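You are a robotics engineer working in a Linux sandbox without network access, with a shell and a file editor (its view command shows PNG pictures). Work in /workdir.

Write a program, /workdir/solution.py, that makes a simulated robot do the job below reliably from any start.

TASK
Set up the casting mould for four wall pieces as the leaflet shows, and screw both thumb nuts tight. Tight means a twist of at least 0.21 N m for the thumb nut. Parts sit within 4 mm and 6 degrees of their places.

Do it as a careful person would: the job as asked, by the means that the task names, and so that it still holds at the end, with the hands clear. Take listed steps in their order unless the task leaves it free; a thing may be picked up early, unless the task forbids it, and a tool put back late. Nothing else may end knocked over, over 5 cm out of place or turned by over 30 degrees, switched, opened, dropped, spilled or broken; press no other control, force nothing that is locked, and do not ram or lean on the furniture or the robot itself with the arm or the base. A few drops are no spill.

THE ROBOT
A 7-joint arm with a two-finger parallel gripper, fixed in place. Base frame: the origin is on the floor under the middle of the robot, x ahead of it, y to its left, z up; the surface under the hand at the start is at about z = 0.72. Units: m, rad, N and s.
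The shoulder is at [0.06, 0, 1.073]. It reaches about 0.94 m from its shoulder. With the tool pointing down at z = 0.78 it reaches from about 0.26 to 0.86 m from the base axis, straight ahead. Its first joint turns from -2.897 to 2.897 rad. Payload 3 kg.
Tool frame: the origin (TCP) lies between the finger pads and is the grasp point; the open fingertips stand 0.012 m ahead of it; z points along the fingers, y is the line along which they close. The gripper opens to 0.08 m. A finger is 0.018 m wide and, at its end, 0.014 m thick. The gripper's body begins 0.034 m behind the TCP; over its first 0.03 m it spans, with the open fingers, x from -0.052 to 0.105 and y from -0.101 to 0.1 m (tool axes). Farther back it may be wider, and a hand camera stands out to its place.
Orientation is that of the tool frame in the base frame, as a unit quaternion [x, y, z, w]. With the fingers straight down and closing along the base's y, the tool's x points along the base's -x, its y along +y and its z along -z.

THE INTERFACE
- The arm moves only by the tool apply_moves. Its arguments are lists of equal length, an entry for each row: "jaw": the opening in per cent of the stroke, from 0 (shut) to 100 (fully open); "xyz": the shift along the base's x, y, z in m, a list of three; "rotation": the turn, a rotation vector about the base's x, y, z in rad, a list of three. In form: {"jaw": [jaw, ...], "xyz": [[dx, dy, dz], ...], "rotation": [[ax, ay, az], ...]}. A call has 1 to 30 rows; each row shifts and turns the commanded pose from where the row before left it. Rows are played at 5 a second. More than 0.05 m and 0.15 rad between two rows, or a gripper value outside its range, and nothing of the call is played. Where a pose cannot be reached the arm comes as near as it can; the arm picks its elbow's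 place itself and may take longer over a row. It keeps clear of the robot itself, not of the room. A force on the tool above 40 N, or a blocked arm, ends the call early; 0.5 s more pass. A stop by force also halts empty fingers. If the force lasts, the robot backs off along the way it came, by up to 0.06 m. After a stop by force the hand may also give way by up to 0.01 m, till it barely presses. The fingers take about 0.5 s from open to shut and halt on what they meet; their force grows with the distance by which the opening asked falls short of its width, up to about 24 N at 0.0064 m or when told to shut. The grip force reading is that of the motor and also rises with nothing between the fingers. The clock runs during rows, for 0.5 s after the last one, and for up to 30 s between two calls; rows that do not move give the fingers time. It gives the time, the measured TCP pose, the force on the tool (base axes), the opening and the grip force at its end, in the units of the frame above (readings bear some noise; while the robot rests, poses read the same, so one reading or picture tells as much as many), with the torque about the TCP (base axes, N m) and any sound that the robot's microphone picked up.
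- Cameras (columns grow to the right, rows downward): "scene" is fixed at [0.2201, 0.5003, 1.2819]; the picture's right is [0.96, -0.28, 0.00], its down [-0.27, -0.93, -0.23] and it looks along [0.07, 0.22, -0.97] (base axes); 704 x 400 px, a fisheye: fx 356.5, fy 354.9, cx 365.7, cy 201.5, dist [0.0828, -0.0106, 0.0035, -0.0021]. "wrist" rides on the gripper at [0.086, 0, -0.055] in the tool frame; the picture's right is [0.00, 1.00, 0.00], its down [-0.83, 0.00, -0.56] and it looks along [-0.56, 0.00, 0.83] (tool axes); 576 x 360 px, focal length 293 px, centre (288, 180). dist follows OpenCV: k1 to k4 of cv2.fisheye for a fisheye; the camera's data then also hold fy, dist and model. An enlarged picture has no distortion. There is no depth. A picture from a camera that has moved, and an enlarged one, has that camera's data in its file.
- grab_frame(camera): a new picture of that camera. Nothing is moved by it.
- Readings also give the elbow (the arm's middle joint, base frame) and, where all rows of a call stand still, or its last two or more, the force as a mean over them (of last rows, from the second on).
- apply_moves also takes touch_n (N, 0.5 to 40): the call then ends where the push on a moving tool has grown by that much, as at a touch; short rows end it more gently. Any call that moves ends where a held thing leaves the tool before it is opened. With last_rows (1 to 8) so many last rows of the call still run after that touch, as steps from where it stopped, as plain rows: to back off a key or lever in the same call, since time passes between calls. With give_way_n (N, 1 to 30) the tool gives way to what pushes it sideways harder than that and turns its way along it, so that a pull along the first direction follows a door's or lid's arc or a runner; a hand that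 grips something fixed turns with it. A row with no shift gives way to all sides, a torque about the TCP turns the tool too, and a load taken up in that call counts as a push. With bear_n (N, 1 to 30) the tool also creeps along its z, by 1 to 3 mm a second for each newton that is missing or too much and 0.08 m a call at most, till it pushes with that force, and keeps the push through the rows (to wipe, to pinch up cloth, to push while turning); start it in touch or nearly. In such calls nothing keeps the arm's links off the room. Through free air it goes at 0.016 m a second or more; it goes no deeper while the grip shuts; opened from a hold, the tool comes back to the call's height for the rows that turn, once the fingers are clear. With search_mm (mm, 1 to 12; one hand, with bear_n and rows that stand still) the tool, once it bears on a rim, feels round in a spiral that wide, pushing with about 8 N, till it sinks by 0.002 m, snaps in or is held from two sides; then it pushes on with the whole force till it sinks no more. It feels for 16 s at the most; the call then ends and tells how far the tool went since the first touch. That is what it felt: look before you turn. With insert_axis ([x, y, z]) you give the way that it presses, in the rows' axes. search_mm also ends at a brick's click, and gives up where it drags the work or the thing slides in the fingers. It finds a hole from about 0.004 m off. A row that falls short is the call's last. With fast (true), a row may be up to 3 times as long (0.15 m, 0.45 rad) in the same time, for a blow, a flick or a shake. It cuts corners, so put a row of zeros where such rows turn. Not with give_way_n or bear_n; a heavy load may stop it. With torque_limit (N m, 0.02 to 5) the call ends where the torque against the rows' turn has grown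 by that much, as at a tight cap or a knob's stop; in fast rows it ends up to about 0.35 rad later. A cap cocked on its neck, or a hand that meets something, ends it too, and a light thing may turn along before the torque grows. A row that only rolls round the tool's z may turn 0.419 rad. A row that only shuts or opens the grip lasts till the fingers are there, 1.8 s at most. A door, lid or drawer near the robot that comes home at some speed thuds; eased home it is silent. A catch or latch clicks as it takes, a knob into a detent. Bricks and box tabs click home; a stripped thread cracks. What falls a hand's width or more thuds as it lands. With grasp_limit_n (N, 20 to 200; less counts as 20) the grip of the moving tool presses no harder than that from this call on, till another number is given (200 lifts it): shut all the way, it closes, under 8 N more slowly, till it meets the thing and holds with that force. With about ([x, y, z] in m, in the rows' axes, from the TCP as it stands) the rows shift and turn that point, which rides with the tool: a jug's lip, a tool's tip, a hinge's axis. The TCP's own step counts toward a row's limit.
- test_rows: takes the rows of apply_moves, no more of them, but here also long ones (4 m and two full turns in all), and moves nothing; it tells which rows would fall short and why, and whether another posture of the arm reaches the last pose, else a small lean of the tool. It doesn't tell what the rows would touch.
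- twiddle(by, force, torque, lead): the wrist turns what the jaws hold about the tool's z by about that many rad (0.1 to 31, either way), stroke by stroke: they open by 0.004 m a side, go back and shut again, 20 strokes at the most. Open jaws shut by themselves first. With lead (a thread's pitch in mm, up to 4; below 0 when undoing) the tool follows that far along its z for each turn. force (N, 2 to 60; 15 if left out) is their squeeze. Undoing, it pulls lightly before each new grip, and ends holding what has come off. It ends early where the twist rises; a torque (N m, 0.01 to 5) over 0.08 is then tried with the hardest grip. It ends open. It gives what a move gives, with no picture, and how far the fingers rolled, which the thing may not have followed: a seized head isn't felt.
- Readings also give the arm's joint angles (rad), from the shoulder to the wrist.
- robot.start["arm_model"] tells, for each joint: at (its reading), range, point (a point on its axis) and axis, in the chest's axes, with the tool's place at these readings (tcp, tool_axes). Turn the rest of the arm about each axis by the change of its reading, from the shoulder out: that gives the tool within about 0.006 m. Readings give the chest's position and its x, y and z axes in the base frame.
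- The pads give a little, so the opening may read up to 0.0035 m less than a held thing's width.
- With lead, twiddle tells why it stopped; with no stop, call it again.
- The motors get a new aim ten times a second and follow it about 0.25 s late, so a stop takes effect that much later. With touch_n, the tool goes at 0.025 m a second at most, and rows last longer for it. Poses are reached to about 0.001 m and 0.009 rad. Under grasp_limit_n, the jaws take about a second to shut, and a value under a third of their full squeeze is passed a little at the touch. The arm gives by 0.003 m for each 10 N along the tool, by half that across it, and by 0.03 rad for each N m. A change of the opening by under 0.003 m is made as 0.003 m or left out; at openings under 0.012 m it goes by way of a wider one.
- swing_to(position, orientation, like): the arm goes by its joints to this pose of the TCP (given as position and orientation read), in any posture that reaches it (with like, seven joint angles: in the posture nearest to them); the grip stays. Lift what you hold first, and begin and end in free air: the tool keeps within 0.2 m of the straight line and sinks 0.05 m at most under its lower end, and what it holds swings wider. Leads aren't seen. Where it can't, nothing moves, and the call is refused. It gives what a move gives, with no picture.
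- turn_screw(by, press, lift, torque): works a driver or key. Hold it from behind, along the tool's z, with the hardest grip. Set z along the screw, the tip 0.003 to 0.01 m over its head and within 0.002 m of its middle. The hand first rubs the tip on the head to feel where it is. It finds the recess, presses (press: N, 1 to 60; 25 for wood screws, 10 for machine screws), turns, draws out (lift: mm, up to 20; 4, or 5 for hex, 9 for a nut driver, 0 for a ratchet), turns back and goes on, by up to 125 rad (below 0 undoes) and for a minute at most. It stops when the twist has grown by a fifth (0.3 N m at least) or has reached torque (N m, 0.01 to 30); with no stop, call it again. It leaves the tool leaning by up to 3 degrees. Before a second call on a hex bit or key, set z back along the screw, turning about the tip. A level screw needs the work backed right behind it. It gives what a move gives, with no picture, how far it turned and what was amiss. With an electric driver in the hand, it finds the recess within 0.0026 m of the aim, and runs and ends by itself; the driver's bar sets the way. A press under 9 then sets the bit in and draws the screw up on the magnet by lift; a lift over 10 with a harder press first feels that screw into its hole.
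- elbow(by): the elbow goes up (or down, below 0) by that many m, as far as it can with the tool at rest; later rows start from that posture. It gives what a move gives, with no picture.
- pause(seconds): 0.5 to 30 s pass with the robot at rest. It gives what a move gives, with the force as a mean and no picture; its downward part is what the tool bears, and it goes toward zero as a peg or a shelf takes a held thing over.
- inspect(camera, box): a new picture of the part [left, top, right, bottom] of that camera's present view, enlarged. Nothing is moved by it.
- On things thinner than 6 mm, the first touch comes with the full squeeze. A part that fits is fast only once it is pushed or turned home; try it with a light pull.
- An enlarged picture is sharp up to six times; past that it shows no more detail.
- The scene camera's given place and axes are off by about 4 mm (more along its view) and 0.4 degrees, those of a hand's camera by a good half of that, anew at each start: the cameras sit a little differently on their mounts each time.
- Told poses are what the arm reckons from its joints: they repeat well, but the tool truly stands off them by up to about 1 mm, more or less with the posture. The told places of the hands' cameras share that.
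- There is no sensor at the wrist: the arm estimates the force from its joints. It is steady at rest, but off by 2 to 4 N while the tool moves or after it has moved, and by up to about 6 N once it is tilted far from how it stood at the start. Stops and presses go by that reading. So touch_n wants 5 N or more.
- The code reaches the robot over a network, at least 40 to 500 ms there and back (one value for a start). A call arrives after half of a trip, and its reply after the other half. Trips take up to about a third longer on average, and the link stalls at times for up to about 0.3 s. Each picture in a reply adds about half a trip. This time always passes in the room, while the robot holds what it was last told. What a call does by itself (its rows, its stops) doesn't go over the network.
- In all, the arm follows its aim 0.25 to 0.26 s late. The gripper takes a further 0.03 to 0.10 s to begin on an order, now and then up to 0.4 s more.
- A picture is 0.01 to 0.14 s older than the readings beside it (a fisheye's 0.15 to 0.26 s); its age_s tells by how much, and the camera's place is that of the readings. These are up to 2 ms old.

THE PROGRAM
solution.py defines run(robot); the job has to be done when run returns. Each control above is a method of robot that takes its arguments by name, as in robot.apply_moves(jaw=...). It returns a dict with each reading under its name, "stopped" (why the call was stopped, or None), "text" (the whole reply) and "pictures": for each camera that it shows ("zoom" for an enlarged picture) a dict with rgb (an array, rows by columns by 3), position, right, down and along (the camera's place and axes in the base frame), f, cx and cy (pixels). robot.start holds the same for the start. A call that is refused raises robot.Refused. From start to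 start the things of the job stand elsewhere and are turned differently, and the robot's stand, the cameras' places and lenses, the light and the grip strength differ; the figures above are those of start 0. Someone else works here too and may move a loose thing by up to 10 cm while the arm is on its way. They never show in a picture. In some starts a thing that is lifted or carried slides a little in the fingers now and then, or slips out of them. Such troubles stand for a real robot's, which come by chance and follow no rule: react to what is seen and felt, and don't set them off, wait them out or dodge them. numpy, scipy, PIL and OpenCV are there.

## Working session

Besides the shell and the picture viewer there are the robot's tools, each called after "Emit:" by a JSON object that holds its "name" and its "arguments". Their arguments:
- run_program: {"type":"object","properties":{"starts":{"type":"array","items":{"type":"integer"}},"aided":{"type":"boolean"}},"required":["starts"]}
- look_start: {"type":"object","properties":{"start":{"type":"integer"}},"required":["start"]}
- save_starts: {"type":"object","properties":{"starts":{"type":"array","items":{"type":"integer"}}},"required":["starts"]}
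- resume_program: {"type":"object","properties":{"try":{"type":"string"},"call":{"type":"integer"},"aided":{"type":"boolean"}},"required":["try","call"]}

Start 0 reads:
clock: 0.0
position: [0.0666, 0.4371, 1.0067]
orientation: [0.0, 1.0, 0.0, 0.0]
wrist_force: [0.0, 0.0, 0.0]
torque: [0.0, 0.0, 0.0]
finger_gap: 0.08
grasp_force: 0.1
joint angles: [1.169, -0.264, 0.384, 2.519, 0.127, 0.873, 1.457]
elbow: [0.028, 0.0043, 1.398]
chest position: [0.0001, -0.0, 1.0729]
chest axes: [[1.0, 0.0, 0.0], [0.0, 1.0, 0.0], [0.0, 0.0, 1.0]]
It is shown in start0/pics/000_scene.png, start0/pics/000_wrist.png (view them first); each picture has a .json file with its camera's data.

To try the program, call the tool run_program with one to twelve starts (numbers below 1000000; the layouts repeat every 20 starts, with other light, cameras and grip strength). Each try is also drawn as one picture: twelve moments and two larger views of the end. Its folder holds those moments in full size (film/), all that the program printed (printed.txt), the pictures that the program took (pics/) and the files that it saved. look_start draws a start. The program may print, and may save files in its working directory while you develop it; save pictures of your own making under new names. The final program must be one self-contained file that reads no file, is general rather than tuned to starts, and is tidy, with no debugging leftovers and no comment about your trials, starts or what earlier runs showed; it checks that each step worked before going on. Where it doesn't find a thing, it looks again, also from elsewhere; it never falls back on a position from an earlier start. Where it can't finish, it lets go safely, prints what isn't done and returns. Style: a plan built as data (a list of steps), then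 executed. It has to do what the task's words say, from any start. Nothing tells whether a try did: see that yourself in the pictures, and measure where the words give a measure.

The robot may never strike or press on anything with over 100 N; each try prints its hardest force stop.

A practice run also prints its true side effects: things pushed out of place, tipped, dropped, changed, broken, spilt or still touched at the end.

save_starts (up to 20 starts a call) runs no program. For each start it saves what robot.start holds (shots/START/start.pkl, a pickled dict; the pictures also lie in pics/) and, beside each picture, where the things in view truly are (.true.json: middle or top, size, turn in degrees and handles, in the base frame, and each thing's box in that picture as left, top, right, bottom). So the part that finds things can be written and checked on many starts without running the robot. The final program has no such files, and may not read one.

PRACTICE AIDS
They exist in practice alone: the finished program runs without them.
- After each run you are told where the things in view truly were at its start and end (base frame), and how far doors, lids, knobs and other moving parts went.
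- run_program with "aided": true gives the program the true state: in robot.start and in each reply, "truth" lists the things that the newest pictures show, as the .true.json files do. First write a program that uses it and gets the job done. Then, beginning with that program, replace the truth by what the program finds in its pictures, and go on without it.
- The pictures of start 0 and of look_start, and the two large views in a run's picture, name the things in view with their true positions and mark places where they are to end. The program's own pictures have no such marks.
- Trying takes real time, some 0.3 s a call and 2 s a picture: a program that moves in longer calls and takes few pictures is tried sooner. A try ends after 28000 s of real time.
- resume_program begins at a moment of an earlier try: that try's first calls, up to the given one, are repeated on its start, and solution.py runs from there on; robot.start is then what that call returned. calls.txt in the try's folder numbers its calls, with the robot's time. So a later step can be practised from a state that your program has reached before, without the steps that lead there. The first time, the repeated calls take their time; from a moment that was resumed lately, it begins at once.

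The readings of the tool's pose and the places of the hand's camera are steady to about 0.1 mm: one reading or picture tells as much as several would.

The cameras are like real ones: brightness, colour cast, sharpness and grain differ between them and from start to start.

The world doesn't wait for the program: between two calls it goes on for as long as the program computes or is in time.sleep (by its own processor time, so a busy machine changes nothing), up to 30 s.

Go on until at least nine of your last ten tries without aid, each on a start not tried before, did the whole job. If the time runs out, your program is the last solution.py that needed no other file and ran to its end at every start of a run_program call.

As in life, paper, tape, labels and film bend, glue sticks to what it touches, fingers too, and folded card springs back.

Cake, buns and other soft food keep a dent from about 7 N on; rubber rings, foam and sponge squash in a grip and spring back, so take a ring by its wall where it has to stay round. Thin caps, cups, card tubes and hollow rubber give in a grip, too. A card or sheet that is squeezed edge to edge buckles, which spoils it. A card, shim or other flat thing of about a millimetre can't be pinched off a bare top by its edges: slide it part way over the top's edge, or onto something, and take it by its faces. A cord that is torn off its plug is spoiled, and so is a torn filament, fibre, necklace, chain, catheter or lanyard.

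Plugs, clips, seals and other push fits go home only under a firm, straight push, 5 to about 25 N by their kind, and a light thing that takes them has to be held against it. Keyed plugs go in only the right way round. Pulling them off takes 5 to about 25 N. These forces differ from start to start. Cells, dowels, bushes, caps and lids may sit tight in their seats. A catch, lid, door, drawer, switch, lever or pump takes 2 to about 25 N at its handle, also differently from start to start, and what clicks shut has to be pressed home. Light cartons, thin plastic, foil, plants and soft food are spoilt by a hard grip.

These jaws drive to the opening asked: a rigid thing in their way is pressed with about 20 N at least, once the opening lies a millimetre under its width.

```bash
cd /workdir; ls -laR . | head -50; cat start0/pics/*.json; nproc; python3 -c "import cv2, scipy, numpy; print(cv2.__version__, scipy.__version__, numpy.__version__)"
```

```text
.:
total 16
drwxr-xr-x  4 agent agent 4096 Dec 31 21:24 .
drwxr-xr-x 22 root  root  4096 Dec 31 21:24 ..
drwxr-xr-x  2 agent agent 4096 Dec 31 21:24 pics
drwxr-xr-x  3 agent agent 4096 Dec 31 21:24 start0

./pics:
total 8
drwxr-xr-x 2 agent agent 4096 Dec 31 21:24 .
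drwxr-xr-x 4 agent agent 4096 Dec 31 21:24 ..

./start0:
total 12
drwxr-xr-x 3 agent agent 4096 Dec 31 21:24 .
drwxr-xr-x 4 agent agent 4096 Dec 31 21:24 ..
drwxr-xr-x 2 agent agent 4096 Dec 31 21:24 pics

./start0/pics:
total 756
drwxr-xr-x 2 agent agent   4096 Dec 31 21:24 .
drwxr-xr-x 3 agent agent   4096 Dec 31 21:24 ..
-rw-r--r-- 1 agent agent    275 Jan  1  1970 000_scene.json
-rw-r--r-- 1 agent agent 433176 Jan  1  1970 000_scene.png
-rw-r--r-- 1 agent agent    193 Jan  1  1970 000_wrist.json
-rw-r--r-- 1 agent agent 319507 Jan  1  1970 000_wrist.png
{"position": [0.2201, 0.5003, 1.2819], "right": [0.9599, -0.2804, 0.0], "down": [-0.2726, -0.9335, -0.2331], "along": [0.0654, 0.2238, -0.9725], "f": 356.5, "cx": 365.7, "cy": 201.5, "fy": 354.9, "dist": [0.0828, -0.0106, 0.0035, -0.0021], "model": "fisheye", "age_s": 0.182}{"position": [-0.0194, 0.4368, 1.0617], "right": [-0.0, 1.0, 0.001], "down": [0.8273, -0.0005, 0.5619], "along": [0.5619, 0.0008, -0.8273], "f": 292.6, "cx": 288.0, "cy": 180.0, "age_s": 0.025}2
4.12.0 1.16.1 2.3.5
```

View /workdir/start0/pics/000_scene.png

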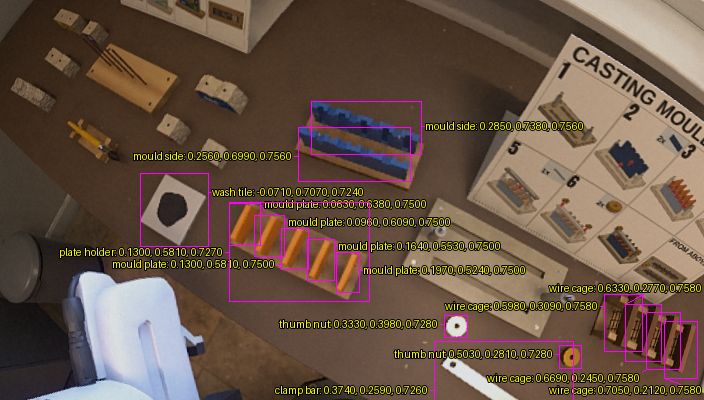

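View /workdir/start0/pics/000_wrist.png

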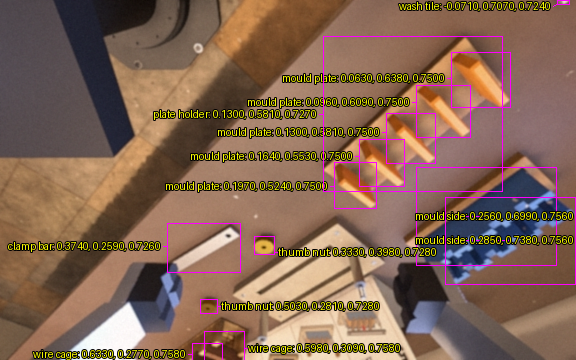

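Emit:
{"name": "save_starts", "arguments": {"starts": [0,1,2,3,4,5,6,7,8,9,10,11,12,13,14,15,16,17,18,19]}}

```text
shots/0: start.pkl, pics/000_scene.true.json, pics/000_wrist.true.json
shots/1: start.pkl, pics/000_scene.true.json, pics/000_wrist.true.json
shots/2: start.pkl, pics/000_scene.true.json, pics/000_wrist.true.json
shots/3: start.pkl, pics/000_scene.true.json, pics/000_wrist.true.json
shots/4: start.pkl, pics/000_scene.true.json, pics/000_wrist.true.json
shots/5: start.pkl, pics/000_scene.true.json, pics/000_wrist.true.json
shots/6: start.pkl, pics/000_scene.true.json, pics/000_wrist.true.json
shots/7: start.pkl, pics/000_scene.true.json, pics/000_wrist.true.json
shots/8: start.pkl, pics/000_scene.true.json, pics/000_wrist.true.json
shots/9: start.pkl, pics/000_scene.true.json, pics/000_wrist.true.json
shots/10: start.pkl, pics/000_scene.true.json, pics/000_wrist.true.json
shots/11: start.pkl, pics/000_scene.true.json, pics/000_wrist.true.json
shots/12: start.pkl, pics/000_scene.true.json, pics/000_wrist.true.json
shots/13: start.pkl, pics/000_scene.true.json, pics/000_wrist.true.json
shots/14: start.pkl, pics/000_scene.true.json, pics/000_wrist.true.json
shots/15: start.pkl, pics/000_scene.true.json, pics/000_wrist.true.json
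shots/16: start.pkl, pics/000_scene.true.json, pics/000_wrist.true.json
shots/17: start.pkl, pics/000_scene.true.json, pics/000_wrist.true.json
shots/18: start.pkl, pics/000_scene.true.json, pics/000_wrist.true.json
shots/19: start.pkl, pics/000_scene.true.json, pics/000_wrist.true.json
```

Emit:
{"name": "look_start", "arguments": {"start": 1}}

```text
clock: 0.0
position: [0.0117, 0.4935, 1.0067]
orientation: [0.0, 1.0, 0.0, 0.0]
wrist_force: [0.0, 0.0, 0.0]
torque: [0.0, 0.0, 0.0]
finger_gap: 0.0799
grasp_force: 0.2
joint angles: [1.136, -0.086, 0.529, 2.334, 0.056, 0.883, 1.628]
elbow: [0.0411, 0.0571, 1.394]
chest position: [0.0001, 0.0, 1.0731]
chest axes: [[1.0, 0.0, 0.0], [0.0, 1.0, 0.0], [0.0, 0.0, 1.0]]
pictures: runs/002_start1/pics/000_scene.png, runs/002_start1/pics/000_wrist.png
```

```bash
cd /workdir; cat shots/0/pics/000_scene.true.json; echo; cat shots/0/pics/000_wrist.true.json; python3 -c "
import pickle
d=pickle.load(open('shots/0/start.pkl','rb'))
for k,v in d.items():
    if k!='pictures': print(k,v)
for k,v in d['pictures'].items(): print(k,{a:(b if a!='rgb' else b.shape) for a,b in v.items()})
"
python3 -c "
from PIL import Image
for n,nm in enumerate([range(0,10),range(10,20)]):
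    W=Image.new('RGB',(704*2,400*5))
    for j,i in enumerate(nm):
        W.paste(Image.open(f'shots/{i}/pics/000_scene.png'),((j%2)*704,(j//2)*400))
    W.save(f'pics/all_scene{n}.png')
"
```

```text
{"time_s": 0.0, "things": [{"name": "mould side", "centre": [0.256, 0.699, 0.756], "size": [0.176, 0.012, 0.062], "yaw": -37.0, "tilt": 0, "foot_top_z": [0.725, 0.787], "box": [298, 127, 410, 181]}, {"name": "mould side", "centre": [0.285, 0.738, 0.756], "size": [0.176, 0.012, 0.062], "yaw": 143.0, "tilt": 0, "foot_top_z": [0.725, 0.787], "box": [311, 101, 421, 154]}, {"name": "mould plate", "centre": [0.063, 0.638, 0.75], "size": [0.01, 0.059, 0.05], "yaw": -40.0, "tilt": 0, "foot_top_z": [0.725, 0.775], "box": [229, 203, 260, 245]}, {"name": "mould plate", "centre": [0.096, 0.609, 0.75], "size": [0.01, 0.059, 0.05], "yaw": -40.0, "tilt": 0, "foot_top_z": [0.725, 0.775], "box": [254, 215, 284, 256]}, {"name": "mould plate", "centre": [0.13, 0.581, 0.75], "size": [0.01, 0.059, 0.05], "yaw": -40.0, "tilt": 0, "foot_top_z": [0.725, 0.775], "box": [281, 228, 308, 269]}, {"name": "mould plate", "centre": [0.164, 0.553, 0.75], "size": [0.01, 0.059, 0.05], "yaw": -40.0, "tilt": 0, "foot_top_z": [0.725, 0.775], "box": [307, 239, 334, 280]}, {"name": "mould plate", "centre": [0.197, 0.524, 0.75], "size": [0.01, 0.059, 0.05], "yaw": -40.0, "tilt": 0, "foot_top_z": [0.725, 0.775], "box": [336, 252, 359, 292]}, {"name": "wire cage", "centre": [0.598, 0.309, 0.758], "size": [0.012, 0.084, 0.059], "yaw": -42.0, "tilt": 0, "foot_top_z": [0.729, 0.788], "box": [604, 294, 642, 351]}, {"name": "wire cage", "centre": [0.633, 0.277, 0.758], "size": [0.012, 0.084, 0.059], "yaw": -42.0, "tilt": 0, "foot_top_z": [0.729, 0.788], "box": [625, 304, 661, 361]}, {"name": "wire cage", "centre": [0.669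, 0.245, 0.758], "size": [0.012, 0.084, 0.059], "yaw": -42.0, "tilt": 0, "foot_top_z": [0.729, 0.788], "box": [646, 312, 680, 369]}, {"name": "wire cage", "centre": [0.705, 0.212, 0.758], "size": [0.012, 0.084, 0.059], "yaw": -42.0, "tilt": 0, "foot_top_z": [0.729, 0.788], "box": [664, 321, 697, 378]}, {"name": "clamp bar", "centre": [0.374, 0.259, 0.726], "size": [0.236, 0.022, 0.012], "yaw": -53.0, "tilt": 0, "foot_top_z": [0.72, 0.732], "box": [434, 341, 573, 452]}, {"name": "thumb nut", "centre": [0.503, 0.281, 0.728], "size": [0.031, 0.031, 0.016], "yaw": 119.0, "tilt": 0, "foot_top_z": [0.72, 0.736], "box": [559, 345, 581, 368]}, {"name": "thumb nut", "centre": [0.333, 0.398, 0.728], "size": [0.031, 0.031, 0.016], "yaw": 161.0, "tilt": 0, "foot_top_z": [0.72, 0.736], "box": [444, 315, 467, 337]}, {"name": "plate holder", "centre": [0.13, 0.581, 0.727], "size": [0.21, 0.076, 0.015], "yaw": -40.0, "tilt": 0, "foot_top_z": [0.72, 0.735], "box": [229, 202, 369, 301]}, {"name": "wash tile", "centre": [-0.071, 0.707, 0.724], "size": [0.096, 0.096, 0.008], "yaw": -42.0, "tilt": 0, "foot_top_z": [0.72, 0.728], "box": [140, 173, 208, 246]}]}
{"time_s": 0.0, "things": [{"name": "mould side", "centre": [0.256, 0.699, 0.756], "size": [0.176, 0.012, 0.062], "yaw": -37.0, "tilt": 0, "foot_top_z": [0.725, 0.787], "box": [416, 167, 556, 265]}, {"name": "mould side", "centre": [0.285, 0.738, 0.756], "size": [0.176, 0.012, 0.062], "yaw": 143.0, "tilt": 0, "foot_top_z": [0.725, 0.787], "box": [445, 197, 575, 284]}, {"name": "mould plate", "centre": [0.063, 0.638, 0.75], "size": [0.01, 0.059, 0.05], "yaw": -40.0, "tilt": 0, "foot_top_z": [0.725, 0.775], "box": [451, 52, 510, 107]}, {"name": "mould plate", "centre": [0.096, 0.609, 0.75], "size": [0.01, 0.059, 0.05], "yaw": -40.0, "tilt":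 0, "foot_top_z": [0.725, 0.775], "box": [416, 85, 470, 137]}, {"name": "mould plate", "centre": [0.13, 0.581, 0.75], "size": [0.01, 0.059, 0.05], "yaw": -40.0, "tilt": 0, "foot_top_z": [0.725, 0.775], "box": [386, 113, 435, 163]}, {"name": "mould plate", "centre": [0.164, 0.553, 0.75], "size": [0.01, 0.059, 0.05], "yaw": -40.0, "tilt": 0, "foot_top_z": [0.725, 0.775], "box": [359, 139, 404, 186]}, {"name": "mould plate", "centre": [0.197, 0.524, 0.75], "size": [0.01, 0.059, 0.05], "yaw": -40.0, "tilt": 0, "foot_top_z": [0.725, 0.775], "box": [334, 162, 376, 208]}, {"name": "wire cage", "centre": [0.598, 0.309, 0.758], "size": [0.012, 0.084, 0.059], "yaw": -42.0, "tilt": 0, "foot_top_z": [0.729, 0.788], "box": [204, 331, 244, 360]}, {"name": "wire cage", "centre": [0.633, 0.277, 0.758], "size": [0.012, 0.084, 0.059], "yaw": -42.0, "tilt": 0, "foot_top_z": [0.729, 0.788], "box": [192, 343, 222, 360]}, {"name": "wire cage", "centre": [0.669, 0.245, 0.758], "size": [0.012, 0.084, 0.059], "yaw": -42.0, "tilt": 0, "foot_top_z": [0.729, 0.788]}, {"name": "wire cage", "centre": [0.705, 0.212, 0.758], "size": [0.012, 0.084, 0.059], "yaw": -42.0, "tilt": 0, "foot_top_z": [0.729, 0.788]}, {"name": "clamp bar", "centre": [0.374, 0.259, 0.726], "size": [0.236, 0.022, 0.012], "yaw": -53.0, "tilt": 0, "foot_top_z": [0.72, 0.732], "box": [167, 223, 240, 272]}, {"name": "thumb nut", "centre": [0.503, 0.281, 0.728], "size": [0.031, 0.031, 0.016], "yaw": 119.0, "tilt": 0, "foot_top_z": [0.72, 0.736], "box": [200, 299, 217, 313]}, {"name": "thumb nut", "centre": [0.333, 0.398, 0.728], "size": [0.031, 0.031, 0.016], "yaw": 161.0, "tilt": 0, "foot_top_z": [0.72, 0.736], "box": [254, 236, 274, 254]}, {"name": "plate holder", "centre": [0.13, 0.581, 0.727], "size": [0.21, 0.076, 0.015], "yaw":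 -40.0, "tilt": 0, "foot_top_z": [0.72, 0.735], "box": [323, 36, 502, 191]}, {"name": "wash tile", "centre": [-0.071, 0.707, 0.724], "size": [0.096, 0.096, 0.008], "yaw": -42.0, "tilt": 0, "foot_top_z": [0.72, 0.728], "box": [557, 0, 569, 4]}]}stopped None
text clock: 0.0
position: [0.0666, 0.4371, 1.0067]
orientation: [0.0, 1.0, 0.0, 0.0]
wrist_force: [0.0, 0.0, 0.0]
torque: [0.0, 0.0, 0.0]
finger_gap: 0.08
grasp_force: 0.1
joint angles: [1.169, -0.264, 0.384, 2.519, 0.127, 0.873, 1.457]
elbow: [0.028, 0.0043, 1.398]
chest position: [0.0001, -0.0, 1.0729]
chest axes: [[1.0, 0.0, 0.0], [0.0, 1.0, 0.0], [0.0, 0.0, 1.0]]
clock 0.0
position [0.0666, 0.4371, 1.0067]
orientation [0.0, 1.0, 0.0, 0.0]
wrist_force [0.0, 0.0, 0.0]
torque [0.0, 0.0, 0.0]
finger_gap 0.08
grasp_force 0.1
joint angles [1.169, -0.264, 0.384, 2.519, 0.127, 0.873, 1.457]
elbow [0.028, 0.0043, 1.398]
chest position [0.0001, -0.0, 1.0729]
chest axes [[1.0, 0.0, 0.0], [0.0, 1.0, 0.0], [0.0, 0.0, 1.0]]
arm_model {'at': [1.16867, -0.26424, 0.38415, 2.51886, 0.12828, 0.87249, 1.4577], 'range': [[-2.86234, 2.86234], [-1.72788, 1.72788], [-2.86234, 2.86234], [0.10472, 3.03687], [-2.86234, 2.86234], [-0.57596, 3.12414], [-3.64774, 2.07694]], 'point': [[0.06, 0.0, 0.0], [0.06, 0.0, 0.0], [0.0277, -0.0759, 0.305], [0.0281, 0.0041, 0.325], [0.0567, 0.3498, 0.1408], [0.0567, 0.3498, 0.1408], [0.0666, 0.4373, 0.0338]], 'axis': [[0.0, 0.0, 1.0], [-0.9202, 0.3914, 0.0], [-0.1022, -0.2403, 0.9653], [-0.9947, 0.03, -0.0979], [0.0862, 0.7611, -0.6429], [-0.9936, 0.1126, 0.0001], [-0.0001, 0.0, -1.0]], 'slides': [False, False, False, False, False, False, False], 'tcp': [0.0666, 0.4372, -0.0662], 'tool_axes': [[-1.0, -0.0002, 0.0001], [-0.0002, 1.0, 0.0], [-0.0001, 0.0, -1.0]]}
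scene {'position': array([0.2201, 0.5003, 1.2819]), 'right': array([ 0.9599, -0.2804,  0.    ]), 'down': array([-0.2726, -0.9335, -0.2331]), 'along': array([ 0.0654,  0.2238, -0.9725]), 'f': 356.5, 'cx': 365.7, 'cy': 201.5, 'fy': 354.9, 'dist': array([ 0.0828, -0.0106,  0.0035, -0.0021]), 'model': 'fisheye', 'age_s': 0.182, 'rgb': (400, 704, 3)}
wrist {'position': array([-0.0194,  0.4368,  1.0617]), 'right': array([-0.   ,  1.   ,  0.001]), 'down': array([ 8.273e-01, -5.000e-04,  5.619e-01]), 'along': array([ 5.619e-01,  8.000e-04, -8.273e-01]), 'f': 292.6, 'cx': 288.0, 'cy': 180.0, 'age_s': 0.025, 'rgb': (360, 576, 3)}
```

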